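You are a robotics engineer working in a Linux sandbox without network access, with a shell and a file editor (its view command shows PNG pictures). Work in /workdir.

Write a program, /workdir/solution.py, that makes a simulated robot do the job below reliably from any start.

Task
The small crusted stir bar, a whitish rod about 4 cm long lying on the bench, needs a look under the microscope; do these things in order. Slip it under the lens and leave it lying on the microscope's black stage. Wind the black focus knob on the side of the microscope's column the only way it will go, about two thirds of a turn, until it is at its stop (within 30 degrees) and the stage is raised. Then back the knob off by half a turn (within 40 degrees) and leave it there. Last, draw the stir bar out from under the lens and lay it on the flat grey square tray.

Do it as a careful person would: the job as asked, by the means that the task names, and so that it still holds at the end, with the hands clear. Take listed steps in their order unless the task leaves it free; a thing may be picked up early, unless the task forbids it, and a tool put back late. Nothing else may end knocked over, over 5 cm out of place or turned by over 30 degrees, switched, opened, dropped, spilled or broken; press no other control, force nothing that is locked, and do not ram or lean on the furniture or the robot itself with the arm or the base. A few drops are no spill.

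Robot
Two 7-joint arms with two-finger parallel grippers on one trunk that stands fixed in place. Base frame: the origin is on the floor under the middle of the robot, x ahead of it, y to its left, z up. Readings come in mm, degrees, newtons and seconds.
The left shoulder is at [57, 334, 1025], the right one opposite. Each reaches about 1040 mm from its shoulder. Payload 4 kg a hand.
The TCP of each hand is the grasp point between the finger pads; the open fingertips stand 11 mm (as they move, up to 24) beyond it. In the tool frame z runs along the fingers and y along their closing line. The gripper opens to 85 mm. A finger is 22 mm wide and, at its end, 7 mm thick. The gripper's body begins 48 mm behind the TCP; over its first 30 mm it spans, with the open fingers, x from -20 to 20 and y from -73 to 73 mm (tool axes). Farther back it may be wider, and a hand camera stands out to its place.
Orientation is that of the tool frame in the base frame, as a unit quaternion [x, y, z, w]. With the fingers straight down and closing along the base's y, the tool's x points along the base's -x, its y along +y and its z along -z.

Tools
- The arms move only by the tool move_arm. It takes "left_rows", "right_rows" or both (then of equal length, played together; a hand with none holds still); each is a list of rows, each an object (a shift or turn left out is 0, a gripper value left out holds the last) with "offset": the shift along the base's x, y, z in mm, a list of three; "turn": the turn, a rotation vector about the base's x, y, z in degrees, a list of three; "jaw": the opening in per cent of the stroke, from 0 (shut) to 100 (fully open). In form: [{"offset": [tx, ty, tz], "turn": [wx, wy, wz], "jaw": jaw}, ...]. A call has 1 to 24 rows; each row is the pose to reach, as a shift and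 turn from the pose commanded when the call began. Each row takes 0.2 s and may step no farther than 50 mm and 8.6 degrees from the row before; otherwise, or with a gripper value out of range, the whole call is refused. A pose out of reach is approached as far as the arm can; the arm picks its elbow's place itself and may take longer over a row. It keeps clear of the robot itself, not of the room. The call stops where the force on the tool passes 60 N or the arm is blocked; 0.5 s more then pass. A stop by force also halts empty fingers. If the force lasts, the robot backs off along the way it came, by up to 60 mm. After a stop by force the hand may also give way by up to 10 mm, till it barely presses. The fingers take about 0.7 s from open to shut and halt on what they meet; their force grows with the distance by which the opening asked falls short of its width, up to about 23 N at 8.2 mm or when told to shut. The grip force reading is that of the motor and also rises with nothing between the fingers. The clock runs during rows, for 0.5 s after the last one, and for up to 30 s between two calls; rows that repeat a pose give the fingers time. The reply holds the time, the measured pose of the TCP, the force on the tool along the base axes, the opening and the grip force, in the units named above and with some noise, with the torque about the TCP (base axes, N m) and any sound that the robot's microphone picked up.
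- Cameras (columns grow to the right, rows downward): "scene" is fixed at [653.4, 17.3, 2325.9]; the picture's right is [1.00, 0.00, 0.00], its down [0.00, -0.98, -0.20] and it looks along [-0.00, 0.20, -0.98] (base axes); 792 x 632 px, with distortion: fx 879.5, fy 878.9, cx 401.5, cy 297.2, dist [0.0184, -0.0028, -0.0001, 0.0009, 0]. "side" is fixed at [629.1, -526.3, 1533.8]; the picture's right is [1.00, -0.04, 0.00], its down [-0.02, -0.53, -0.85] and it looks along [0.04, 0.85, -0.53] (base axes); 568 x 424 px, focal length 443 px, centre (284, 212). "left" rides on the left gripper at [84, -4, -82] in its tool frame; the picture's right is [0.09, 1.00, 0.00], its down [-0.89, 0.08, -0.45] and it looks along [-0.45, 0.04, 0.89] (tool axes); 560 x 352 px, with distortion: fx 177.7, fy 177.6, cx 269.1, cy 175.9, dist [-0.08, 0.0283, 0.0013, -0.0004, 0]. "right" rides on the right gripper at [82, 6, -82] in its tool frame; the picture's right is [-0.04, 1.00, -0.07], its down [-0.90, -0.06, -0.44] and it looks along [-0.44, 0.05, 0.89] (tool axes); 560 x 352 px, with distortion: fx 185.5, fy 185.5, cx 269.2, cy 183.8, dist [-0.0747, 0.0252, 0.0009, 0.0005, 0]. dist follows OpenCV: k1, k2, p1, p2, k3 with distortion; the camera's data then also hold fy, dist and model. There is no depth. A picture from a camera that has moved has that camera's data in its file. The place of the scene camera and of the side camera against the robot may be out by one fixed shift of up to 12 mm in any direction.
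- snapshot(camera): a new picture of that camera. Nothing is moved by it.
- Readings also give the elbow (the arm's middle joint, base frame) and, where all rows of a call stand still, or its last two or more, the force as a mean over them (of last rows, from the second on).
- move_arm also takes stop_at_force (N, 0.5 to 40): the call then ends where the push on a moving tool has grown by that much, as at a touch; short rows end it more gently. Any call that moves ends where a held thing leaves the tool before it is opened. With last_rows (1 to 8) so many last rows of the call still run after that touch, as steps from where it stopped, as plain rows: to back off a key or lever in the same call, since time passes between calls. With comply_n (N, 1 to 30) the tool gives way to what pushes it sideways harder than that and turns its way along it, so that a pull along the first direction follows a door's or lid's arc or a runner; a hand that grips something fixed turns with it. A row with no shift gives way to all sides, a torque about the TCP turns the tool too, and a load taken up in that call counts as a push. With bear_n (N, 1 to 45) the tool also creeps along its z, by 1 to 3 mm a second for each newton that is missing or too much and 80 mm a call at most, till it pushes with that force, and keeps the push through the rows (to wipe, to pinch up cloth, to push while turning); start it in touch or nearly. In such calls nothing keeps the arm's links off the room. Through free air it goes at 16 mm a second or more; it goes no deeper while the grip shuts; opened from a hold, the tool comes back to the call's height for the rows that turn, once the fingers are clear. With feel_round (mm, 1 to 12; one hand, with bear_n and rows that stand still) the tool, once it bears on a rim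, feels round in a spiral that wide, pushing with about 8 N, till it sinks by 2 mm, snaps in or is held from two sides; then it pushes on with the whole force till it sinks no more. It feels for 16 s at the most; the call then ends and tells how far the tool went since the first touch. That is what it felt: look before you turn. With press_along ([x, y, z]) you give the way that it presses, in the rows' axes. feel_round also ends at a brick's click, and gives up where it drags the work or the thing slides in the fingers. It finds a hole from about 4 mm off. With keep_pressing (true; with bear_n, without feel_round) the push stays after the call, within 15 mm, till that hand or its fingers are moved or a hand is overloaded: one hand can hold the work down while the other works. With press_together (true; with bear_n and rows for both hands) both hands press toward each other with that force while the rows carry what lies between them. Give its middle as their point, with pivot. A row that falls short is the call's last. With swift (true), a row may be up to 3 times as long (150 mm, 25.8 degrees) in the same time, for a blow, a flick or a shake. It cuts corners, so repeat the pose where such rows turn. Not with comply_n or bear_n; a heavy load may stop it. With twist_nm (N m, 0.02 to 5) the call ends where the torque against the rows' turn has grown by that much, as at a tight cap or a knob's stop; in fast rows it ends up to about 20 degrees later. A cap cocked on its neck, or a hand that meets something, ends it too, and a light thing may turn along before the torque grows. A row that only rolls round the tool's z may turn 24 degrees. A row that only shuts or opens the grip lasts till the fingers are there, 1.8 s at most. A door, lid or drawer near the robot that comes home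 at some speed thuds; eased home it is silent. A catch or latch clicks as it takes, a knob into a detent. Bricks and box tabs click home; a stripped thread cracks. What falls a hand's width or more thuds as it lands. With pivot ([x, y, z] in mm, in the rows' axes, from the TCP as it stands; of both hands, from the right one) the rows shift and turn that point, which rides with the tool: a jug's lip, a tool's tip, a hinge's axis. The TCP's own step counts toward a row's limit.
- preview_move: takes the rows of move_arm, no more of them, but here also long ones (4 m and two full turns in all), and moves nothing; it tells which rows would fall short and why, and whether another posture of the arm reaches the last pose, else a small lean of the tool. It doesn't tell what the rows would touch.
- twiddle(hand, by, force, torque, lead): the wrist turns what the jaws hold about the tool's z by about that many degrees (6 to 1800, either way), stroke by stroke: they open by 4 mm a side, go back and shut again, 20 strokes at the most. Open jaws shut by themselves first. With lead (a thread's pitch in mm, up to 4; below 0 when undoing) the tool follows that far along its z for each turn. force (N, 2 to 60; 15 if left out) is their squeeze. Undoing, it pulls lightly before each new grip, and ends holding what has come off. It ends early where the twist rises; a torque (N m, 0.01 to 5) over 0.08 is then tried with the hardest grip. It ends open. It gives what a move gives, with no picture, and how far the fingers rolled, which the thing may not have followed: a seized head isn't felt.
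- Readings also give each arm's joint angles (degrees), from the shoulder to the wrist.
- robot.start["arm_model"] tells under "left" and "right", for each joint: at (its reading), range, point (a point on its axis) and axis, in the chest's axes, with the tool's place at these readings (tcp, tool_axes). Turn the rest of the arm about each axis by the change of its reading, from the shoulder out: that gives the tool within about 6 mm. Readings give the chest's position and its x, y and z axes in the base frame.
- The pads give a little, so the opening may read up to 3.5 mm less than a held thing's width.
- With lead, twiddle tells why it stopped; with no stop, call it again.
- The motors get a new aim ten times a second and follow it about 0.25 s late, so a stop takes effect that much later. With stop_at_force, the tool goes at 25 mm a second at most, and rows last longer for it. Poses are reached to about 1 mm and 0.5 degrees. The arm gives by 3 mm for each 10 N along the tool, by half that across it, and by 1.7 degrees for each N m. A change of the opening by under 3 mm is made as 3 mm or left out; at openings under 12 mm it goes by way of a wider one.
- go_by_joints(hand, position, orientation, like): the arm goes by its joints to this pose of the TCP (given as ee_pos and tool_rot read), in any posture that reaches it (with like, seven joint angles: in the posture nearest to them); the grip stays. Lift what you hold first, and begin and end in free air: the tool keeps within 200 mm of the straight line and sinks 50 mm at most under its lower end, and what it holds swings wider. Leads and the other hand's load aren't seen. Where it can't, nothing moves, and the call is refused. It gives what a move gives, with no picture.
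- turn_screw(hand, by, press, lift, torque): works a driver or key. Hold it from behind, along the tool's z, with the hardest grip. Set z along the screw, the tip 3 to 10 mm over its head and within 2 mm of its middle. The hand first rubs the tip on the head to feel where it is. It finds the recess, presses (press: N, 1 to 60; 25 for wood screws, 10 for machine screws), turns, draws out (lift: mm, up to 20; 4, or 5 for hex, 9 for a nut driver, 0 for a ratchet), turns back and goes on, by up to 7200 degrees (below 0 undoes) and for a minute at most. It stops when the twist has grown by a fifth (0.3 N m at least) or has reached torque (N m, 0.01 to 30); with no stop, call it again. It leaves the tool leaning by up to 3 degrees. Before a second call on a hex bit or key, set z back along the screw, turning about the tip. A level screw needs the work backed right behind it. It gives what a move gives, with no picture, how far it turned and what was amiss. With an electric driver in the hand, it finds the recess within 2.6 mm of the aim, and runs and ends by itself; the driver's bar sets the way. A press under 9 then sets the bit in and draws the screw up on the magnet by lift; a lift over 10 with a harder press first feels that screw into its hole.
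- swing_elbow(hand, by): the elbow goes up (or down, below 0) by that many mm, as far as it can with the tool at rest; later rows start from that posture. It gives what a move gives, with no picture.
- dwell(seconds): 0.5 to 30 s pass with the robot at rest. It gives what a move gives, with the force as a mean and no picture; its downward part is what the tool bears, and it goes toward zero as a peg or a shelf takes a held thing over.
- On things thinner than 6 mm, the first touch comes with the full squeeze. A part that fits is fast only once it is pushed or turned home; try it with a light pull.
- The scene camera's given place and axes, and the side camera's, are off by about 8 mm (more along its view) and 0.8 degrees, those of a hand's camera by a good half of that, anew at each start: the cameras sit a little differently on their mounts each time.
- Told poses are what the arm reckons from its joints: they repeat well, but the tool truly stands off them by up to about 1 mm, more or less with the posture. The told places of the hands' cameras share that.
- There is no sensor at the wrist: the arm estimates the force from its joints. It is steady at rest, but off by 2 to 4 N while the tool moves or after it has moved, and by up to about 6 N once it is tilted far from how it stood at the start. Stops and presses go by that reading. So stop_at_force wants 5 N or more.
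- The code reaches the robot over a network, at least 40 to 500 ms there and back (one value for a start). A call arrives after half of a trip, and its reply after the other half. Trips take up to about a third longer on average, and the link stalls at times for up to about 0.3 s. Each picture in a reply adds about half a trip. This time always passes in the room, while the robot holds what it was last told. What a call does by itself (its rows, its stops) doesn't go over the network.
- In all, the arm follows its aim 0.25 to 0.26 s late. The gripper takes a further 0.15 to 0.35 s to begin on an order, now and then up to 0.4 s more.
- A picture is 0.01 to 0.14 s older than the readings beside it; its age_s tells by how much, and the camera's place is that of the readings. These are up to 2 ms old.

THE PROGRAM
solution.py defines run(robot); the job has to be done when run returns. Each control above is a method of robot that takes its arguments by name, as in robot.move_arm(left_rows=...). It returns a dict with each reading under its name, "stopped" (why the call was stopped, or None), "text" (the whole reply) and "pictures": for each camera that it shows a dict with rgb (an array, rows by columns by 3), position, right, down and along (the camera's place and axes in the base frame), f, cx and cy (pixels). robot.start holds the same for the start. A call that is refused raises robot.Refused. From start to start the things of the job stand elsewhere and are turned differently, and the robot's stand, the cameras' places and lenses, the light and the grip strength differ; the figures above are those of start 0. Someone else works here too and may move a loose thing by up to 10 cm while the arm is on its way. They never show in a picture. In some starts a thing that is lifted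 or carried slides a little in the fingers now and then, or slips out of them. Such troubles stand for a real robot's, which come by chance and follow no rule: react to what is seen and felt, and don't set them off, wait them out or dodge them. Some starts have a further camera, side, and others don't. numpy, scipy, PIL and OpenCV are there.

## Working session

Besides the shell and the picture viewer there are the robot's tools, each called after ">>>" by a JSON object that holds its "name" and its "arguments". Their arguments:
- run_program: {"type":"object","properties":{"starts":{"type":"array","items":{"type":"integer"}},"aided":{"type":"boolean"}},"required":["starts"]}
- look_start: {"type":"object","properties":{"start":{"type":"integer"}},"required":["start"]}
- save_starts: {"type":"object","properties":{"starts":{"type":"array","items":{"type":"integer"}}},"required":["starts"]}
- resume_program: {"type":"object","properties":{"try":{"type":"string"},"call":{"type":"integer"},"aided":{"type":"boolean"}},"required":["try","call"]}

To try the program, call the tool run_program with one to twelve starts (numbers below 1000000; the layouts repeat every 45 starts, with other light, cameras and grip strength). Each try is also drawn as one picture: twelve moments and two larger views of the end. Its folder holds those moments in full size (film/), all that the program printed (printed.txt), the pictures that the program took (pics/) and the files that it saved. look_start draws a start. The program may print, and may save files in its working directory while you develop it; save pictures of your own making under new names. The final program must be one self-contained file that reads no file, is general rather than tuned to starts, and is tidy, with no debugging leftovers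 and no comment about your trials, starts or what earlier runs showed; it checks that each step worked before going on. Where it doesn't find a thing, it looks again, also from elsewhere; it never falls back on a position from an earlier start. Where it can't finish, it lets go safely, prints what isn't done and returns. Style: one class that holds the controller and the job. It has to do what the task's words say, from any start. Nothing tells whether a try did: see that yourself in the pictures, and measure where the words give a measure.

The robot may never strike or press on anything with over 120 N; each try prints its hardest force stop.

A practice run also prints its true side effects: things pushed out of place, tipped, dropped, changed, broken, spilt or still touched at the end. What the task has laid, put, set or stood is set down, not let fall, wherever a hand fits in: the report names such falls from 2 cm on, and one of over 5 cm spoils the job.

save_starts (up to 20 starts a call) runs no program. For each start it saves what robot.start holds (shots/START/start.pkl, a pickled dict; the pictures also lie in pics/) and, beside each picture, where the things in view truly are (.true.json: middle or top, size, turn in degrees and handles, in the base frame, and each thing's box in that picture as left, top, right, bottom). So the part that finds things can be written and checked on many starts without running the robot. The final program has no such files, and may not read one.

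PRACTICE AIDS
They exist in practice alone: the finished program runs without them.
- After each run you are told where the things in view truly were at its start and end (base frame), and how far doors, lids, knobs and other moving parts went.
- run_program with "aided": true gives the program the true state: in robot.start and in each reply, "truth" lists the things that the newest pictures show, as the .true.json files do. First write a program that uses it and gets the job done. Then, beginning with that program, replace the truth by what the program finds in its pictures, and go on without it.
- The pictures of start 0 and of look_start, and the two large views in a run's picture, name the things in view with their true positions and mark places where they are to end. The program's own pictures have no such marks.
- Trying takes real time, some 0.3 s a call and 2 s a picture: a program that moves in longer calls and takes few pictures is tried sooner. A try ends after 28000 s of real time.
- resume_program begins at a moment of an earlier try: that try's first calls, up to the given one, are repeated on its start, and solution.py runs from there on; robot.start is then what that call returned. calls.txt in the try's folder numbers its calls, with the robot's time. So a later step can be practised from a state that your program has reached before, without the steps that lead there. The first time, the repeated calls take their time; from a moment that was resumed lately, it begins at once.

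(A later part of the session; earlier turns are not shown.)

View /workdir/my/v.png

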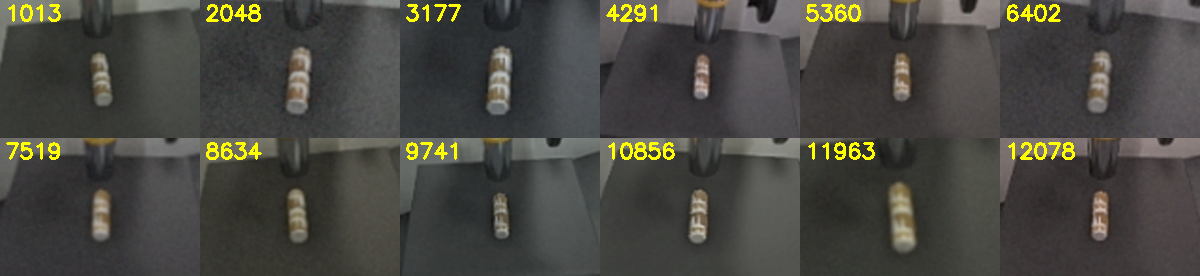

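```bash
cd /workdir && cmp main.py solution.py && echo same && python -m py_compile solution.py && wc -l solution.py && sed -n 1,460p solution.py
```

```text
same
1324 solution.py
"""Lay a stir bar under a microscope's lens, work the focus knob, and put the bar on a tray.

Lengths are in mm and angles in degrees. The microscope's own frame has its origin on the
lowered stage right under the lens, x to its right (the knob's side), y to its back, z up.
"""
import collections
import functools
import itertools

import cv2
import numpy as np
from scipy.ndimage import distance_transform_edt, gaussian_filter1d, map_coordinates
from scipy.optimize import least_squares
from scipy.spatial import ConvexHull
from scipy.spatial.transform import Rotation

HANDS = {"left": 1, "right": -1}
UP = np.array([0.0, 0.0, 1.0])


# ---------------------------------------------------------------- geometry

def turn_about(axis, angle):
    return Rotation.from_rotvec(np.multiply(axis, angle), degrees=True).as_matrix()


def turn_vector(matrix):
    return Rotation.from_matrix(matrix).as_rotvec(degrees=True)


def direction(heading):
    return np.array([np.cos(np.radians(heading)), np.sin(np.radians(heading)), 0.0])


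def heading_of(vector):
    return float(np.degrees(np.arctan2(vector[1], vector[0])))


def wrap(angle, period=360.0):
    return (angle + period / 2) % period - period / 2


def attitude(heading, tilt):
    """Tool axes with the fingers along heading, tilt below level, and the camera on top."""
    c, s, _ = direction(tilt)
    return turn_about(UP, heading) @ np.array([[s, 0, c], [0, -1, 0], [c, 0, -s]])


def box(xs, ys, zs):
    return np.array(list(itertools.product(xs, ys, zs)), float)


def prism(half_x, outline):
    return np.array([[x, y, z] for x in (-half_x, half_x) for y, z in outline], float)


def cylinder(axis, ends, centre, radius, sides=10):
    ring = np.array([direction(360 * k / sides)[:2] for k in range(sides)]) * radius + centre
    return np.vstack([np.insert(ring, axis, end, 1) for end in ends])


def faces(corners):
    """The planes that bound a convex body, as rows of outward normal and offset."""
    return np.unique(ConvexHull(corners).equations.round(5), axis=0)


def gap(points, bodies):
    """A lower bound of the distance from the points to the nearest of these convex bodies."""
    return min(float((body[:, :3] @ points.T + body[:, 3:]).max(0).min()) for body in bodies)


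def grid(half, step):
    """Level offsets of the cells of a square map; its columns run along x, its rows along y."""
    x, y = np.meshgrid(*[np.arange(-half, half + step / 2, step)] * 2)
    return np.dstack([x, y, np.zeros_like(x)])


def routes(start, goal):
    """Ways between two postures in short legs: direct, then with the arm raised or swung aside."""
    shifts = [[swing, -lift, 0, 0, 0, 0, 0] for swing in (0, -12, 12, -25, 25) for lift in (0, 4, 8, 14, 22, 32)]
    detours = [[start + share * (goal - start) + shift for share in shares]
               for shift in sorted(shifts[1:], key=np.linalg.norm) for shares in ((0.33, 0.67), (0, 1))]
    for detour in [[]] + detours:
        legs = [np.linspace(a, b, int(np.abs(b - a)[:6].max() / 55) + 2)[1:]
                for a, b in itertools.pairwise([start, *detour, goal])]
        yield np.vstack([start] + legs)


# ---------------------------------------------------------------- the shapes of things

def on_panel(xs, ups, heights=(0.0,)):
    """Points of the microscope's sloping front panel."""
    c, s, _ = direction(28.6)
    return box(xs, ups, heights) @ np.array([[1, 0, 0], [0, c, s], [0, -s, c]]) + [0, -103.6, -95.6]


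STAGE_HEIGHT, STAGE_TRAVEL = 130.0, 4.0
BLUE_KEY, RED_SWITCH = np.array([-68, -106.5, -91.0]), np.array([72, -107, -91.0])
KNOB = np.array([58.0, 103.1, 20.0])
KNOB_FACE, KNOB_WIDTH, KNOB_RANGE = 60.5, 48.0, 240.0
BAR_LENGTH, BAR_WIDTH = 38.0, 8.0
TRAY_SIDE, TRAY_HEIGHT = 120.0, 4.0
UPPER_ARM, FOREARM, HAND_LENGTH = 420.8, 314.3, 309.5
FINGER_WIDTH, FULLY_OPEN, KNOB_OPENING = 22.0, 85.0, 64.0
SEARCH_HALF, MAP_HALF, MAP_STEP = 600.0, 860.0, 4.0
ATTEMPTS = 12
# Views of the microscope: distance before the lens, height over the stage, tilt and roll.
SURVEY = [(260, 60, 28, 0), (200, 50, 20, 60), (180, 10, 0, 0), (200, 50, 20, -60)]

# A hold on the bar: across it or by its ends, the fingers' tilt, how far they end short of its middle,
# and how much wider than it they open.
Grip = collections.namedtuple("Grip", "width tilt short play", defaults=[16.0])
LOW_GRIP = Grip(BAR_WIDTH, 28, 4)
GRIPS = [Grip(BAR_WIDTH, tilt, short) for tilt in (28, 21, 15) for short in (4, 8, 12)]
GRIPS += [Grip(BAR_LENGTH, tilt, -2) for tilt in (28, 21, 15)]
GRIPS += [Grip(width, tilt, short) for width in (BAR_WIDTH, BAR_LENGTH)
          for tilt, short in ((45, 0), (60, 2), (75, 6), (89, 11))]
# One finger bears on the bar to draw it out from behind the lens, which has room between the two.
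RAKES = [Grip(width, tilt, -5, 0.0) for width in (40.0, 52.0) for tilt in (12, 16, 20)]

MICROSCOPE = {name: faces(corners) for name, corners in {
    "base": prism(95, [(-127, -130), (-127, -107), (-67, -75), (145, -75), (145, -130)]),
    "key": on_panel((-82, -54), (-16, 16), (0, 10)),
    "switch": on_panel((58, 84), (-16, 16), (0, 10)),
    "stage": box((-70, 70), (-59, 73), (-12, 0)),
    "column": box((-36, 36), (72, 136), (-75, 200)),
    "head": box((-33, 33), (-28, 100), (140, 200)),
    "screen": box((-112, 112), (5, 55), (190, 330)),
    "turret": cylinder(2, (100, 140), (0, 10), 33),
    "objectives": box((-45, 45), (12, 55), (62, 105)),
    "lens": np.vstack([cylinder(2, (36,), (0, 0), 8), cylinder(2, (100,), (0, 0), 12)]),
    "stem": cylinder(0, (36, 50), KNOB[1:], 12),
    "knob": cylinder(0, (51, 61), KNOB[1:], 24),
}.items()}
RAISED_STAGE = faces(box((-70, 70), (-59, 73), (-12, STAGE_TRAVEL)))

# Convex parts with a clear outline: their corners, and 1 if darker than the surround, else -1.
OUTLINES = {
    "panel": (on_panel((-88.5, 88.5), (-20.0, 40.1)), 1),
    "display": (on_panel((-40.2, 40.2), (-12.6, 11.9)), -1),
    "stage": (box((-69.3, 69.3), (-58.8, 72.4), (-11.2, -0.7)), 1),
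    "lamp": (cylinder(2, (-74.9, -57.5), (0, 0), 23.2, 24), 1),
    "knob": (cylinder(0, (51.5, 59.6), KNOB[1:], 22.6, 32), 1),
}


def fits_under_lens(grip):
    """Whether the bar is held lengthwise by a low hand."""
    return grip.width == BAR_WIDTH and grip.tilt <= LOW_GRIP.tilt


def fingertip(opening):
    """How far the fingertips stand beyond the TCP at this opening."""
    return np.sqrt(57.5 ** 2 - (opening / 2 - 5.7) ** 2) - 33.0


def hand_parts(opening):
    """The fingers, gripper, cameras and wrist as convex bodies in the tool frame."""
    y, z = opening / 2, fingertip(opening)
    finger = [
        prism(11, [(y, z), (y + 7.5, z), (y + 8, z - 38), (y, z - 38)]),
        prism(8, [(y + 7, z - 1), (y + 14, z - 12), (y + 15, z - 38), (y + 7, z - 38)]),
        prism(14, [(y + 1, z - 38), (y + 15, z - 37), (y + 31, z - 46), (y + 31, z - 56), (y + 1, z - 50)]),
        prism(20, [(y + 1, z - 41), (y + 12, z - 40), (y + 14, z - 49), (20, -82), (6, -78)]),
        prism(14, [(y + 20, z - 48), (y + 31, z - 48), (61 + y / 6, -63 - 0.6 * y), (30, -92)]),
    ]
    return finger + [part * [1, -1, 1] for part in finger] + [
        np.vstack([box((-20, 20), (-22, 22), (-62,)), cylinder(2, (-145, -88), (0, 0), 41)]),
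        box((-55, -30), (-20, 20), (-124, -80)),
        box((30, 100), (-26, 26), (-112, -78)),
        box((30, 92), (-48, 48), (-165, -128)),
        cylinder(2, (-350, -145), (0, 0), 47),
    ]


@functools.lru_cache(maxsize=None)
def hand_points(opening):
    """Points all over the hand's surface, densest on the fingers."""
    clouds = []
    for part in hand_parts(opening):
        spacing = 3.0 if part[:, 2].max() > -45 else 9.0
        points = []
        for triangle in part[ConvexHull(part).simplices]:
            n = int(np.linalg.norm(triangle - np.roll(triangle, 1, 0), axis=1).max() / spacing) + 1
            shares = [(i, j, n - i - j) for i in range(n + 1) for j in range(n + 1 - i)]
            points.append(np.array(shares) / n @ triangle)
        points = np.vstack([part] + points)
        clouds.append(points[np.unique((points / spacing).round(), axis=0, return_index=True)[1]])
    return np.vstack(clouds)


# ---------------------------------------------------------------- cameras and pictures

def camera_pose(view, error=None):
    """A view's true place and axes, given the error of its camera's mount (shift and turn)."""
    error = view["mount"] if error is None else error
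    axes = np.array([view["right"], view["down"], view["along"]], float).T
    return view["position"] + axes @ error[:3], axes @ turn_about(error[3:], 1.0)


def distort(view, x, y):
    k1, k2, p1, p2, k3 = view.get("dist", np.zeros(5))
    r2 = x * x + y * y
    limited = np.minimum(r2, 6.0)
    gain = np.maximum(1 + limited * (k1 + limited * (k2 + limited * k3)), 0.6)
    return (x * gain + 2 * p1 * x * y + p2 * (r2 + 2 * x * x),
            y * gain + 2 * p2 * x * y + p1 * (r2 + 2 * y * y))


def project(view, points, error=None):
    """The pixels at which points of the base frame show."""
    eye, axes = camera_pose(view, error)
    local = (points - eye) @ axes
    depth = np.maximum(local[..., 2], 0.2 * np.hypot(local[..., 0], local[..., 1]) + 1e-6)
    x, y = distort(view, local[..., 0] / depth, local[..., 1] / depth)
    return np.stack([view["cx"] + view["f"] * x, view["cy"] + view.get("fy", view["f"]) * y], -1) - 0.5


def sight_line(view, pixel):
    """The direction in the base frame in which a pixel looks."""
    goal = (np.add(pixel, 0.5) - [view["cx"], view["cy"]]) / [view["f"], view.get("fy", view["f"])]
    guess = goal.copy()
    for _ in range(40):
        guess += 0.5 * (goal - distort(view, *guess))
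    return camera_pose(view)[1] @ np.append(guess, 1.0)


def sample(image, pixels):
    return map_coordinates(image, [pixels[..., 1], pixels[..., 0]], order=1)


def flatten(view, points):
    """The colours that a view shows at a grid of points, and which of them it sees."""
    pixels = project(view, points).clip(-9999, 9999).astype(np.float32)
    colour = cv2.remap(view["colour"], pixels, None, cv2.INTER_LINEAR, borderMode=cv2.BORDER_REPLICATE)
    return colour, cv2.remap(view["clear"], pixels, None, cv2.INTER_NEAREST) > 0


def neutral_colours(rgb):
    """The picture without its colour cast; most of the room is grey."""
    soft = cv2.blur(rgb.astype(np.float32), (5, 5))[::3, ::3].reshape(-1, 3) + 1
    soft = soft[soft.mean(1) >= np.percentile(soft.mean(1), 25)]
    return rgb.astype(np.float32) / np.median(soft / soft.mean(1, keepdims=True), axis=0)


def best_matches(image, step, headings, rate, count):
    """Slide a pattern over a square map at several headings; gives (score, offset, heading)s.

    rate gets a function mean(x, y, length, width), the map's mean over a patch of the pattern.
    """
    size, middle = image.shape[::-1], (len(image) - 1) / 2
    best, which = np.zeros(image.shape, np.float32), np.zeros(image.shape)
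    for heading in headings:
        warp = cv2.getRotationMatrix2D((middle, middle), float(heading), 1.0)
        turned = cv2.warpAffine(image, warp, size, borderMode=cv2.BORDER_REPLICATE)

        def mean(x, y, length, width):
            patch = cv2.blur(turned, (int(length / step) | 1, int(width / step) | 1))
            return np.roll(patch, (-round(y / step), -round(x / step)), (0, 1))

        score = cv2.warpAffine(rate(mean), warp, size, flags=cv2.INTER_LINEAR | cv2.WARP_INVERSE_MAP)
        which[score > best] = heading
        best = np.maximum(best, score)
    matches = []
    for _ in range(count):
        _, score, _, cell = cv2.minMaxLoc(best)
        matches.append((score, np.append(np.subtract(cell, middle) * step, 0), which[cell[::-1]]))
        cv2.circle(best, cell, int(20 / step), 0, -1)
    return matches


def outline_samples(view, corners, eye, axes):
    """Points a few pixels apart on a convex part's outline, and the outline's direction there."""
    local = (corners - eye) @ axes
    if local[:, 2].min() < 20:
        return np.empty((0, 3)), np.empty((0, 3))
    flat = view["f"] * local[:, :2] / local[:, 2:]
    ring = cv2.convexHull(flat.astype(np.float32), returnPoints=False).ravel()
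    points, ways = [], []
    for a, b in zip(ring, np.roll(ring, -1)):
        n = int(np.clip(np.linalg.norm(flat[b] - flat[a]) / 3 - 1, 1, 24))
        way = corners[b] - corners[a]
        points += [corners[a] + way * (k + 1) / (n + 1) for k in range(n)]
        ways += [way / np.linalg.norm(way)] * n
    return np.array(points), np.array(ways)


def hidden_by(body, eye, points, margin=2.0):
    """Which points lie behind or inside a convex body, seen from eye."""
    slope = (points - eye) @ body[:, :3].T + 1e-9
    cut = (margin - body[:, :3] @ eye - body[:, 3]) / slope
    enter, leave = np.where(slope < 0, cut, 0).max(1), np.where(slope > 0, cut, 1).min(1)
    return enter < leave


def nearest_edges(view, points, ways, polarity, reach):
    """Search across an expected outline for the picture's edge: pixels, normals, and which exist."""
    pixels = project(view, points)
    along = project(view, points + 0.1 * ways) - pixels
    normals = along[:, ::-1] * [1, -1] * polarity / (np.linalg.norm(along, axis=1, keepdims=True) + 1e-12)
    steps = np.arange(-reach - 2, reach + 2.1, 0.25)
    profile = sample(view["grey"], pixels[:, None] + steps[:, None] * normals[:, None])
    rise = 4 * gaussian_filter1d(profile, 2.5, axis=1, order=1)
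    peak = rise[:, 8:-8].argmax(1) + 8
    before, top, after = (rise[np.arange(len(peak)), peak + k] for k in (-1, 0, 1))
    shift = steps[peak] + 0.125 * (before - after) / np.minimum(before - 2 * top + after, -1e-6)
    return pixels + shift[:, None] * normals, normals, top >= np.maximum(np.maximum(before, after), 5.0)


# ---------------------------------------------------------------- finding things

def microscope_edges(view, pose, reach):
    """Model points, the edge pixels found for them, their normals, and how many were sought."""
    origin, frame = pose[:3], turn_about(UP, pose[3])
    eye, axes = camera_pose(view)
    eye, axes = (eye - origin) @ frame, frame.T @ axes
    found, sought = [], 0
    for name, (corners, polarity) in OUTLINES.items():
        points, ways = outline_samples(view, corners + view["stage_rise"] * (name == "stage") * UP, eye, axes)
        shown = sample(view["clear"], project(view, points @ frame.T + origin)) > 0.99
        for other in MICROSCOPE.keys() - {name, "base", "key", "switch"}:
            shown &= ~hidden_by(MICROSCOPE[other], eye, eye + 0.97 * (points - eye))
        points, ways = points[shown], ways[shown]
        pixels, normals, real = nearest_edges(view, points @ frame.T + origin, ways @ frame.T, polarity, reach)
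        found.append((points[real], pixels[real], normals[real]))
        sought += len(points)
    return [np.vstack(column) for column in zip(*found)] + [sought]


def fit_microscope(views, pose, pose_doubt, mount_doubt, reaches, apparent=None):
    """Fit the microscope's pose (x, y, z, yaw) and one camera's mount error to its views.

    The doubts tell by how many mm each may be out. The mount is corrected in place.
    The outlines are first sought at the apparent pose, if there is one.
    Gives the pose and the share of the outlines that the pictures bear out.
    """
    mount = views[0]["mount"]
    spread = np.concatenate([pose_doubt * np.array([1, 1, 1, 0.2]),
                             mount_doubt * np.array([1, 1, 1.5, 0.12, 0.12, 0.12]), np.full(3 * len(views), 0.3)])
    given, change = np.concatenate([pose, mount, np.zeros(3 * len(views))]), np.zeros(len(spread))

    def misses(change):
        state, parts = given + change * spread, []
        for view, wobble, (points, pixels, normals, _) in zip(views, state[10:].reshape(-1, 3), edges):
            shown = project(view, points @ turn_about(UP, state[3]).T + state[:3] + wobble, state[4:10])
            parts.append(((shown - pixels) * normals).sum(1))
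        return np.concatenate(parts)

    def costs(change, scale):
        miss = misses(change)
        return np.append(np.sign(miss) * scale * np.sqrt(np.log1p((miss / scale) ** 2)), 0.6 * change)

    pose = pose if apparent is None else apparent
    for reach in reaches:
        edges = [microscope_edges(view, pose, reach) for view in views]
        change = least_squares(costs, change, args=(max(0.3, reach / 5),), max_nfev=12).x
        pose, mount[:], _ = np.split(given + change * spread, [4, 10])
    return pose, np.sum(np.abs(misses(change)) < 0.8) / max(sum(sought for *_, sought in edges), 60)


def guess_microscope(view):
    """Rough poses of the microscope, best first: its panel, sought beside each red or blue spot."""
    red, green, blue = cv2.GaussianBlur(view["colour"], (0, 0), 0.8).transpose(2, 0, 1) + 10
    tints = [(BLUE_KEY, blue / np.maximum(red, 0.85 * green)), (RED_SWITCH, red / np.maximum(green, blue))]
    light = np.vstack([on_panel(range(-33, 34, 6), (-6, 6)), box((-85, -70, -55, 55, 70, 85), (-62,), (-75,))])
    dark = np.vstack([on_panel((-49, 51), range(-12, 19, 6)), on_panel(range(-36, 37, 12), (18,)),
                      box(range(-80, 81, 20), (-150,), (-130,)), box((-115, 115), (-110, -80), (-110,))])
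    pattern = np.vstack([BLUE_KEY, RED_SWITCH, light, dark])
    shade = np.repeat([1.0, 0.0], [len(light), len(dark)])
    yaws, eye, guesses = np.arange(-180, 180, 2.0), camera_pose(view)[0], []
    frames = turn_about(yaws[:, None], UP).transpose(0, 2, 1)
    for key, tint in tints:
        spots = cv2.morphologyEx((tint > 1.45).astype(np.uint8), cv2.MORPH_CLOSE, np.ones((3, 3)))
        _, _, stats, centres = cv2.connectedComponentsWithStats(spots)
        for centre in centres[(stats[:, 4] > 8) & (stats[:, 4] < 1500)]:
            line, trials = sight_line(view, centre), []
            for height in range(800, 1000, 25):
                points = eye + line * (eye[2] - height) / max(-line[2], 0.05) + (pattern - key) @ frames
                pixels = project(view, points)
                greys = np.log(sample(view["grey"], pixels[:, 2:]) + 10)
                match = ((greys - greys.mean(1, keepdims=True)) * shade).mean(1) / (greys.std(1) * shade.std() + 0.02)
                match += 0.5 * sum((sample(tints[k][1], pixels[:, k]) - 1).clip(0, 0.4) for k in (0, 1))
                best = match.argmax()
                trials.append((match[best], *(points[best, 0] - BLUE_KEY @ frames[best]), yaws[best]))
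            guesses.append(max(trials))
    return [np.array(guess[1:]) for guess in sorted(guesses, reverse=True)[:3] if guess[0] > 0.85]


def locate_microscope(view, expected=None):
    """The microscope's pose as one picture alone shows it, and the share of its outlines seen there."""
    guesses = guess_microscope(view) + ([] if expected is None else [expected])
    fits = [fit_microscope([view], guess, 60, 0, (10, 5, 3, 2, 2)) for guess in guesses]
    return max(fits, key=lambda fit: fit[1], default=(None, 0.0))


def find_bench_edge(view, foot):
    """The bench's front edge, between the robot and the microscope's foot: (inward, offset)."""
    best, edge = 0.08, None
    for heading in heading_of(foot) + np.arange(-45, 45, 0.5):
        inward, along = direction(heading), direction(heading + 90)
        offsets = foot @ inward - np.arange(600, 300, -3.0)
        points = foot + np.arange(-450, 451, 15)[:, None, None] * along + (offsets - foot @ inward)[:, None] * inward
        pixels = project(view, points)
        level, seen = np.log(sample(view["grey"], pixels) + 5), sample(view["clear"], pixels) > 0.99
        step = ((level[:, :-4] - level[:, 4:]).clip(-0.3, 0.3) * (seen[:, :-4] & seen[:, 4:])).mean(0)
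        if step.max() > best:
            best, edge = step.max(), (inward, offsets[step.argmax() + 2])
    return edge


def crust_map(view, points, step, smear):
    """How much lighter or browner than its surround each cell of a map is; also how much browner."""
    colour, seen = flatten(view, points)
    ground = cv2.medianBlur(colour.clip(0, 255).astype(np.uint8), int((31 + 2 * smear) / step) | 1).astype(np.float32)
    excess = (colour - ground) / (0.5 * ground.mean(2, keepdims=True) + 30)
    plain = seen & (ground[..., 2] > 0.65 * ground[..., 0] - 6)
    brown = (excess[..., 0] - excess[..., 2]) * plain
    return (excess[..., 0].clip(0) * plain + 1.5 * brown.clip(0)).clip(0, 0.9), brown


def find_bars(view, centre, half, step):
    """Rods like the stir bar at the height of centre, best first, as (score, middle, heading)."""
    def rate(mean):
        inside = np.min([mean(x, 0, 11, 5) for x in (-12, 0, 12)], axis=0)
        around = [mean(x, side * (11 + smear / 2), 20, 4) for x in (-10, 10) for side in (-1, 1)]
        around += [mean(side * (27 + smear / 2), 0, 5, 7) for side in (-1, 1)]
        return inside - 1.3 * np.max(around, axis=0)

    sight = camera_pose(view)[0] - centre
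    smear = min(BAR_WIDTH * (np.linalg.norm(sight) / abs(sight[2]) - 1), 14)  # a slanting view widens the bar
    crust, _ = crust_map(view, centre + grid(half, step), step, smear)
    cells, bars = grid(40, 0.5), []
    for score, offset, heading in best_matches(crust, step, range(0, 180, 10), rate, 8):
        if score < 0.1:
            break
        crust, brown = crust_map(view, centre + offset + cells, 0.5, smear)
        middle = np.zeros(3)
        for _ in range(3):
            x, y, _ = np.abs((cells - middle) @ turn_about(UP, heading)).transpose(2, 0, 1)
            level = np.median(crust[(x < 15) & (y < 2.5)])
            weight = (crust - 0.3 * level).clip(0, 0.3 * level) * (x < 25 + smear / 2) * (y < 8 + smear / 2) + 1e-9
            middle = np.average(cells.reshape(-1, 3), axis=0, weights=weight.ravel())
            spreads, axes = np.linalg.eigh(np.cov(cells.reshape(-1, 3)[:, :2].T, aweights=weight.ravel()))
            heading = heading_of(axes[:, 1])
        width, length = np.sqrt(12 * spreads.clip(0))
        tint = np.average(brown, weights=weight)
        if 30 < length < 49 + smear and 5 < width < 15 + smear and tint > 0.06:
            bars.append((score + min(tint, 0.3), centre + offset + middle, heading))
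    return sorted(bars, key=lambda bar: -bar[0])


def find_trays(view, centre, half, step):
    """Plain grey squares like the tray at the height of centre, as (score, middle, heading)."""
    def rate(mean):
        inner, outer, steps = TRAY_SIDE / 2 - 7, TRAY_SIDE / 2 + 7, []
        for side, at in itertools.product((-1, 1), (-36, 0, 36)):
            steps.append(mean(side * inner, at, 6, 32) - mean(side * outer, at, 6, 32))
            steps.append(mean(at, side * inner, 32, 6) - mean(at, side * outer, 32, 6))
        return np.clip(np.array(steps) / 0.2, -1, 1).mean(0)
```

```bash
cd /workdir && sed -n 460,900p solution.py
```

```text
    colour, seen = flatten(view, centre + grid(half, step))
    level = np.log(colour.mean(2) + 5)
    level[~seen] = np.percentile(level[seen], 30) + 0.2 if seen.any() else 0.0
    cells, trays = grid(76, 2), []
    ring = np.abs(cells).max(2)
    for score, offset, heading in best_matches(level, step, range(0, 90, 5), rate, 20):
        colour, seen = flatten(view, centre + offset + cells @ turn_about(UP, heading).T)
        if score > 0.82 and seen[ring < 48].mean() > 0.6:
            inside = cv2.blur(colour, (3, 3))[seen & (ring < 48)] + 5
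            shade, (low, high) = np.median(inside, axis=0), np.percentile(inside.mean(1), (12, 85))
            if np.ptp(shade) < 0.2 * shade.max() and high < 1.35 * low and low < 2.5 * np.median(colour[ring > 66] + 5):
                trays.append((score, centre + offset, heading))
    return trays


def find_clutter(view, points):
    """Which cells of a map are not bare bench, that is wide, smooth, dark and grey; and which are seen."""
    colour, seen = flatten(view, points)
    colour = cv2.GaussianBlur(colour, (0, 0), 0.7)
    level = np.log(colour.mean(2) + 10)
    level -= np.percentile(level[seen], 30) if seen.any() else 0.0
    smooth = cv2.morphologyEx(level, cv2.MORPH_GRADIENT, np.ones((3, 3))) < 0.24
    bare = seen & smooth & (np.ptp(colour, axis=2) < 0.18 * colour.max(2) + 6) & (level < 0.85)
    _, patches, stats, _ = cv2.connectedComponentsWithStats(bare.astype(np.uint8), connectivity=4)
    dark_cells = np.bincount(patches[bare & (level < 0.3)], minlength=len(stats))
    clutter = seen & (dark_cells[patches] < (130 / MAP_STEP) ** 2)
    return cv2.morphologyEx(clutter.astype(np.uint8), cv2.MORPH_OPEN, np.ones((3, 3))) > 0, seen


def read_pointer(view, pose):
    """The angle of the white line on the knob's face, rising as the knob is wound, or None."""
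    origin, frame, angles = pose[:3], turn_about(UP, pose[3]), np.arange(0, 360, 2.0)
    ways = np.array([[0, -c, s] for c, s, _ in map(direction, angles)])[:, None]
    line = [KNOB_FACE, *KNOB[1:]] + np.arange(8, 19.0)[:, None] * ways
    left, middle, right = (
        sample(view["grey"], project(view, (line + aside * np.cross(ways, [1, 0, 0])) @ frame.T + origin))
        for aside in (-3.5, 0, 3.5))
    ridge = gaussian_filter1d(np.median(middle - np.maximum(left, right), axis=1).clip(0), 1.5, mode="wrap")
    return float(angles[ridge.argmax()]) if ridge.max() > 5 else None


# ---------------------------------------------------------------- the controller and the job

class StirBarJob:
    def __init__(self, robot):
        self.robot = robot
        self.setbacks = (RuntimeError, robot.Refused)
        self.readings = dict(robot.start)
        self.arms = robot.start["arm_model"]
        self.chest = np.array(robot.start["chest position"])
        self.mounts = {camera: np.zeros(6) for camera in robot.start["pictures"]}
        self.room_cameras = sorted(self.mounts.keys() - HANDS.keys())
        self.way_back = {hand: [] for hand in HANDS}
        self.commanded = {}     # each tool's commanded pose, where that may differ from the measured one
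        self.scope = None       # the microscope's x, y, z and yaw
        self.edge = None        # the bench's front edge
        self.overview = None    # the latest scene picture with both arms out of the way
        self.cells = None       # the places of a map's cells on the bench
        self.heights = None     # how high things may stand on them
        self.leeway = None      # how far they are from bulky things and from what is out of sight
        self.tray = None        # the middle of its floor and its heading
        self.bar = None         # the point under its middle and its heading, while known
        self.last_seen = None   # where to look for the bar first
        self.hand = None        # the hand that handles the bar
        self.grip = None        # how the bar is held, if it is
        self.taken_from = None  # where the held bar lay, and the hand's heading there
        self.laid = False       # whether the bar was set down since it was last taken up
        self.mishaps = []       # the tool's poses where it met something unforeseen
        self.slant = None       # how far the fingers lean off the knob's axis
        self.sweep = None       # between which angles the hand can turn about that axis
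        self.turn = None        # the hand's present angle about that axis
        self.pointer = None     # the angle of the knob's pointer before it was wound
        self.wound = 0.0        # how far the knob has turned
        self.stalls = 0         # strokes in a row that didn't turn it

    def run(self):
        steps = [
            ("find the microscope", self.get_bearings),
            ("lay the stir bar under the lens", self.put_under_lens),
            ("wind the focus knob to its stop", self.wind_knob),
            ("back the knob off by half a turn", self.back_knob_off),
            ("lay the stir bar on the tray", self.put_on_tray),
        ]
        try:
            while steps:
                steps[0][1]()
                print("Done:", steps.pop(0)[0])
        except self.setbacks as trouble:
            print(f"Giving up: {trouble}. Not done: {'; '.join(name for name, _ in steps)}.")
        try:
            self.attempt(self.clear_hands)
        except self.setbacks as trouble:
            print(f"Giving up: {trouble}. Not done: take the hands clear.")

    def clear_hands(self):
        self.put_down()
        self.park()
        return True

    def attempt(self, advance):
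        """Repeat a part of the job, also after setbacks, until it reports that it is done."""
        for _ in range(ATTEMPTS):
            try:
                if advance():
                    return
            except self.setbacks as setback:
                print(f"Trying again: {setback}.")
        raise RuntimeError("too many setbacks")

    # ------------------------------------------------------------ moving

    def call(self, control, **arguments):
        """Run one of the robot's controls; gives why it stopped early, or None."""
        reply = getattr(self.robot, control)(**arguments)
        self.readings.update(reply)
        if self.grip and self.opening(self.hand) < 0.55 * self.grip.width:
            self.grip, self.last_seen = None, self.on_bench(self.pose(self.hand)[0])
            raise RuntimeError("the stir bar slipped out of the fingers")
        return reply["stopped"]

    def pose(self, hand):
        """The tool's place and its axes, as the columns of a matrix."""
        axes = Rotation.from_quat(self.readings[f"{hand}_tool_rot"]).as_matrix()
        return np.array(self.readings[f"{hand}_ee_pos"]), axes

    def opening(self, hand):
        return self.readings[f"{hand}_gripper_width"]

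    def joints(self, hand):
        return np.array(self.readings[f"{hand}_joint angles"])

    def shoulder(self, hand):
        points = self.arms[hand]["point"]
        return self.chest + [*points[0][:2], points[1][2]]

    def wrist(self, hand, tcp, axes):
        """Where the wrist is at this pose, seen from the shoulder."""
        return tcp - HAND_LENGTH * axes[:, 2] - self.shoulder(hand)

    def reckon(self, hand, joints):
        """The tool's pose at these joint angles."""
        arm = self.arms[hand]
        tcp, axes = np.array(arm["tcp"]), np.array(arm["tool_axes"]).T
        for k in reversed(range(7)):
            turn = turn_about(arm["axis"][k], joints[k] - arm["at"][k])
            tcp, axes = arm["point"][k] + turn @ (tcp - arm["point"][k]), turn @ axes
        return self.chest + tcp, axes

    def posture(self, hand, tcp, axes, nods=(1, -1)):
        """Joint angles that reach this pose with the elbow up and the wrist bent one of these ways, or None."""
        side, wrist = HANDS[hand], self.wrist(hand, tcp, axes)
        out, span, heading = np.linalg.norm(wrist[:2]), np.linalg.norm(wrist), heading_of(wrist)
        if out < 150 or not 300 < span < 726:
            return None
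        bend = np.degrees(np.arccos((span ** 2 - UPPER_ARM ** 2 - FOREARM ** 2) / (2 * UPPER_ARM * FOREARM)))
        lean = heading_of([wrist[2], out]) - heading_of(FOREARM * direction(bend) + [UPPER_ARM, 0, 0])
        forearm = turn_about(UP, heading) @ turn_about([0, 1, 0], lean + bend)
        twist, nod, roll = Rotation.from_matrix(forearm.T @ axes @ turn_about(UP, 180)).as_euler("ZYZ", degrees=True)
        postures = [wrap(np.array([-side * heading, lean, 0, bend, side * twist, way * nod, side * roll])
                         + (way < 0) * np.array([0, 0, 0, 0, 180, 0, 180])) for way in nods]
        limits, easiest = np.array(self.arms[hand]["range"])[:, 1] - 8, 0.4 * self.joints(hand)
        return min((joints for joints in postures if np.all(np.abs(joints) < limits)), default=None,
                   key=lambda joints: np.linalg.norm((joints - easiest)[4:] * [1, 0.5, 1.2]))

    def set_jaws(self, hand, opening):
        if abs(opening - self.opening(hand)) > 3:
            self.call("move_arm", **{f"{hand}_rows": [{"jaw": 100 * opening / FULLY_OPEN}]})

    def follow(self, hand, poses, **guard):
        """Lead the tool through up to 24 poses; gives why it stopped early, or None."""
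        tcp, axes = self.commanded.pop(hand, self.pose(hand))
        rows = [{"offset": (place - tcp).tolist(), "turn": turn_vector(turned @ axes.T).tolist()}
                for place, turned in poses]
        stopped = self.call("move_arm", **{f"{hand}_rows": rows}, **guard)
        if not stopped and "out of reach" not in self.readings["text"]:
            self.commanded[hand] = poses[-1]
        return stopped

    def move(self, hand, goal, goal_axes, step=15.0, **guard):
        """Move the tool along a short straight line; gives why it stopped early, or None."""
        tcp, axes = self.pose(hand)
        turn = turn_vector(goal_axes @ axes.T)
        count = min(int(max(np.linalg.norm(goal - tcp) / step, np.linalg.norm(turn) / 5)) + 1, 24)
        shares = np.arange(1, count + 1) / count
        return self.follow(hand, [(tcp + s * (goal - tcp), turn_about(turn, s) @ axes) for s in shares], **guard)

    def enter(self, hand, tcp, axes):
        """Move warily on toward the work, and note the way back."""
        self.way_back[hand].append(self.pose(hand))
        if self.move(hand, tcp, axes, step=5.0, stop_at_force=12) or np.linalg.norm(self.pose(hand)[0] - tcp) > 4:
            self.mishaps.append(self.pose(hand))
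            raise RuntimeError(f"the {hand} hand was held up on its way in")

    def withdraw(self, hand, keep=0):
        """Go back the way that the hand came in."""
        while len(self.way_back[hand]) > keep:
            self.move(hand, *self.way_back[hand][-1], step=8.0)
            self.way_back[hand].pop()

    def hand_cloud(self, tcp, axes, opening):
        return hand_points(4 * round(opening / 4)) @ axes.T + tcp

    def read_map(self, layer, points):
        columns, rows, _ = ((points - self.cells[0, 0]) / MAP_STEP).round().astype(int).clip(0, len(layer) - 1).T
        return layer[rows, columns]

    def room(self, tcp, axes, opening):
        """How far the hand is at this pose from the microscope, the bench and bulky things."""
        cloud = self.hand_cloud(tcp, axes, opening)
        local = self.local(cloud)
        leeway = MAP_HALF if self.leeway is None else self.read_map(self.leeway, cloud).min()
        return np.array([gap(local, MICROSCOPE.values()), local[:, 2].min() + STAGE_HEIGHT, leeway])

    def choose_route(self, hand, start, goal):
        """The most direct way on which the hand has room to spare, or as much as at its ends."""
        tight = []
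        for route in routes(start, goal):
            if self.scope is None:
                return route
            postures = np.vstack([np.linspace(a, b, 9) for a, b in itertools.pairwise(route)])
            rooms = np.array([self.room(*self.reckon(hand, joints), self.opening(hand)) for joints in postures])
            lack = np.min([rooms[0], rooms[-1], [35, 110, 70]], axis=0) - [6, 6, 20] - rooms.min(0)
            if np.all(lack < 0):
                return route
            if np.all(lack[:2] < 0):
                tight.append((lack[2] + len(tight), len(tight), route))
        if not tight:
            self.mishaps.append(self.reckon(hand, goal))
            raise RuntimeError(f"the {hand} arm has no free way")
        return min(tight)[2]

    def go(self, hand, tcp, axes, nods=(1, -1)):
        """Go by the joints through free air."""
        goal = self.posture(hand, tcp, axes, nods)
        if goal is None:
            raise RuntimeError(f"a pose is out of the {hand} arm's reach")
        route = self.choose_route(hand, self.joints(hand), goal)
        for joints in route[1:-1]:
            self.go_leg(hand, joints, *self.reckon(hand, joints))
        self.go_leg(hand, goal, tcp, axes)

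    def go_leg(self, hand, joints, tcp, axes, splits=3):
        """Go one leg of a route; one that the arm refuses is halved, and in the end made as a straight move."""
        if self.is_at(hand, tcp, axes):
            return
        try:
            self.commanded.pop(hand, None)
            stopped = self.call("go_by_joints", hand=hand, position=tcp.tolist(), like=joints.tolist(),
                                orientation=Rotation.from_matrix(axes).as_quat().tolist())
        except self.robot.Refused:
            if splits:
                midway = (self.joints(hand) + joints) / 2
                self.go_leg(hand, midway, *self.reckon(hand, midway), splits - 1)
                self.go_leg(hand, joints, tcp, axes, splits - 1)
                return
            stopped = self.move(hand, tcp, axes)
        if stopped:
            self.mishaps.append((tcp, axes))
            raise RuntimeError(f"the {hand} arm was held up")

    def is_at(self, hand, tcp, axes):
        place, turned = self.pose(hand)
        return np.linalg.norm(place - tcp) < 3 and np.linalg.norm(turn_vector(turned @ axes.T)) < 2

    def drawn_in(self, hand, heading):
        return self.shoulder(hand) + 340 * direction(heading) + 130 * UP, attitude(heading, 75)

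    def travel(self, hand, tcp, axes, nods=(1, -1)):
        """Take the tool to a pose in free air; for a wide swing an empty hand is drawn in."""
        self.withdraw(hand)
        headings = [heading_of(self.wrist(hand, *pose)) for pose in (self.pose(hand), (tcp, axes))]
        if self.grip is None and np.ptp(headings) > 40:
            for heading in headings:
                self.go(hand, *self.drawn_in(hand, heading))
        self.go(hand, tcp, axes, nods)

    def park(self, hands=HANDS):
        """Take the arms out to their sides, clear of the work and of the cameras' view."""
        for hand in sorted(hands, key=lambda hand: -len(self.way_back[hand])):
            self.travel(hand, *self.drawn_in(hand, 65 * HANDS[hand]))

    # ------------------------------------------------------------ looking

    def point(self, local):
        """A point of the microscope's frame in the base frame."""
        return self.scope[:3] + turn_about(UP, self.scope[3]) @ local

    def local(self, points):
        return (points - self.scope[:3]) @ turn_about(UP, self.scope[3])

    def on_bench(self, point):
        return np.array([point[0], point[1], self.scope[2] - STAGE_HEIGHT])

    def stage_rise(self):
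        return STAGE_TRAVEL * min(abs(self.wound) / KNOB_RANGE, 1.0)

    def under_lens(self):
        return self.point(self.stage_rise() * UP)

    def is_on_stage(self, point):
        return gap(self.local(point[None]), [MICROSCOPE["stage"]]) < 35

    def inset(self, points):
        """How far points lie behind the bench's front edge."""
        return points @ self.edge[0] - self.edge[1]

    def look(self, camera):
        """A new picture, with the robot's own parts marked as not clear."""
        if camera in HANDS:
            self.call("dwell", seconds=0.5)
        self.call("snapshot", camera=camera)
        view = dict(self.readings["pictures"][camera], mount=self.mounts[camera], stage_rise=self.stage_rise())
        view["colour"] = neutral_colours(view["rgb"])
        view["grey"] = view["colour"].mean(2)
        clear = np.pad(np.ones(view["grey"][1:-1, 1:-1].shape, np.float32), 1)
        for hand in [camera] if camera in HANDS else HANDS:
            tcp, axes = self.pose(hand)
            parts = [part @ axes.T + tcp for part in hand_parts(self.opening(hand))]
            if hand == camera:
                parts = parts[:11]
            else:
                joints = [self.shoulder(hand), self.readings[f"{hand}_elbow"], tcp - HAND_LENGTH * axes[:, 2]]
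                cubes = [box(*[(-48, 48)] * 3) + joint for joint in joints]
                parts += [np.vstack(cubes[:2]), np.vstack(cubes[1:])]
            for part in parts:
                cv2.fillConvexPoly(clear, cv2.convexHull(project(view, part).astype(np.int32)), 0)
        view["clear"] = cv2.erode(clear, np.ones((7, 7)))
        return view

    def spot_microscope(self, view):
        """Take the microscope's pose from one picture; tells whether it shows there."""
        pose, share = locate_microscope(view, self.scope)
        if share > 0.5:
            self.scope = pose
        return share > 0.5

    def vantages(self):
        """Pictures of the bench: from the room's cameras first, then from the hands."""
        yield from map(self.look, self.room_cameras)
        for hand, side in HANDS.items():
            for heading in (15 * side, -25 * side):
                self.travel(hand, self.shoulder(hand) + 520 * direction(heading) + 120 * UP, attitude(heading, 35))
                view = self.look(hand)
                self.park([hand])
                yield view

    def find_microscope(self):
        self.park()
        if not any(map(self.spot_microscope, self.vantages())):
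            raise RuntimeError("the microscope is nowhere to be seen")

    def survey_poses(self, hand):
        """Poses that show the microscope to a hand from several angles, on the side that suits its arm."""
        def poses(heading):
            return [(self.scope[:3] - back * direction(heading) + height * UP,
                     attitude(heading, tilt) @ turn_about(UP, roll * HANDS[hand]))
                    for back, height, tilt, roll in SURVEY]

        def strain(heading):
            postures = [self.posture(hand, *pose) for pose in poses(heading)]
            return max(np.inf if joints is None else abs(joints[3] - 90) for joints in postures)

        front = self.scope[3] + 90
        to_arm = wrap(heading_of(self.scope[:3] - self.shoulder(hand)) - front)
        return poses(min(front + np.linspace(0, to_arm, 7), key=strain))

    def survey(self, hand):
        """Fix the microscope's pose and the mount of the hand's camera; tells whether they fit."""
        self.travel(hand, *self.survey_poses(hand)[0])
        views = [self.look(hand)]
        if not self.spot_microscope(views[0]):
            self.find_microscope()
            return False
        for pose in self.survey_poses(hand)[1:]:
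            self.travel(hand, *pose)
            views.append(self.look(hand))
        self.scope, share = fit_microscope(views, self.scope, 20, 4, (10, 7, 4, 2, 2))
        return share > 0.55

    def check_microscope(self, hand):
        """A close picture of the microscope; if that has been shifted, it is surveyed anew."""
        view = self.look(hand)
        pose, share = fit_microscope([view], self.scope, 3, 0, (8, 4, 2, 2))
        rival, rival_share = locate_microscope(view)
        poses = [pose, rival] if rival_share > share + 0.15 else [pose]
        if share < 0.35 or np.linalg.norm(np.subtract(poses, self.scope), axis=1).max() > 8:
            self.find_microscope()
            self.attempt(lambda: self.survey(hand))
            raise RuntimeError("the microscope wasn't where it was expected")
        return view

    def able_hands(self):
        """The hands that can work at the microscope."""
        return [hand for hand in HANDS
                if hand == self.hand or all(self.posture(hand, *pose) is not None for pose in self.survey_poses(hand))]

    def use_hand(self, hand):
        self.park()
        self.attempt(lambda: self.survey(hand))
        self.hand = hand

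    def get_bearings(self):
        self.find_microscope()
        before = self.point([0, -300, 0])
        self.use_hand(min(HANDS, key=lambda hand: np.linalg.norm(before - self.shoulder(hand)) - 50 * HANDS[hand]))
        self.park()
        for view in map(self.look, self.room_cameras):
            apparent, _ = locate_microscope(view, self.scope)
            if fit_microscope([view], self.scope, 0, 10, (4, 4, 3, 2, 2), apparent)[1] < 0.5:
                view["mount"][:] = 0
            self.edge = self.edge or find_bench_edge(view, self.on_bench(self.scope))
        self.edge = self.edge or (direction(heading_of(self.scope)), np.linalg.norm(self.scope[:2]) - 450)

    def is_in_the_open(self, view, points):
        """Whether points lie in the work area, with neither the microscope nor the robot before them in this view."""
        points = np.atleast_2d(points)
        eye, inset = self.local(camera_pose(view)[0]), self.inset(points)
        return (-15 < inset.min() and inset.max() < self.inset(self.scope[:3]) + 150
                and sample(view["clear"], project(view, points)).min() > 0.99
                and not any(hidden_by(body, eye, self.local(points), margin=0).any() for body in MICROSCOPE.values()))

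    def spot_tray(self, view):
        """Take the tray's pose from one picture; tells whether it shows there."""
        before = self.point([0, -250, TRAY_HEIGHT - STAGE_HEIGHT])
        for _, middle, heading in find_trays(view, before, SEARCH_HALF, 3.0):
            if self.is_in_the_open(view, middle):
                self.tray = middle, heading
                return True
        return False

    def take_overview(self):
        """Find the tray and map the bench, with both arms out of the way."""
        self.park()
        self.overview = self.look("scene")
        if not self.spot_tray(self.overview) and not any(map(self.spot_tray, self.vantages())):
            raise RuntimeError("the tray is nowhere to be seen")
        self.cells = self.point([0, -250, -STAGE_HEIGHT]) + grid(MAP_HALF, MAP_STEP)
        taken, seen = find_clutter(self.overview, self.cells)
        doubtful = (taken | ~seen) & (self.inset(self.cells) > 0)
        doubtful &= np.linalg.norm(self.cells - self.on_bench(self.scope), axis=2) > 350
```

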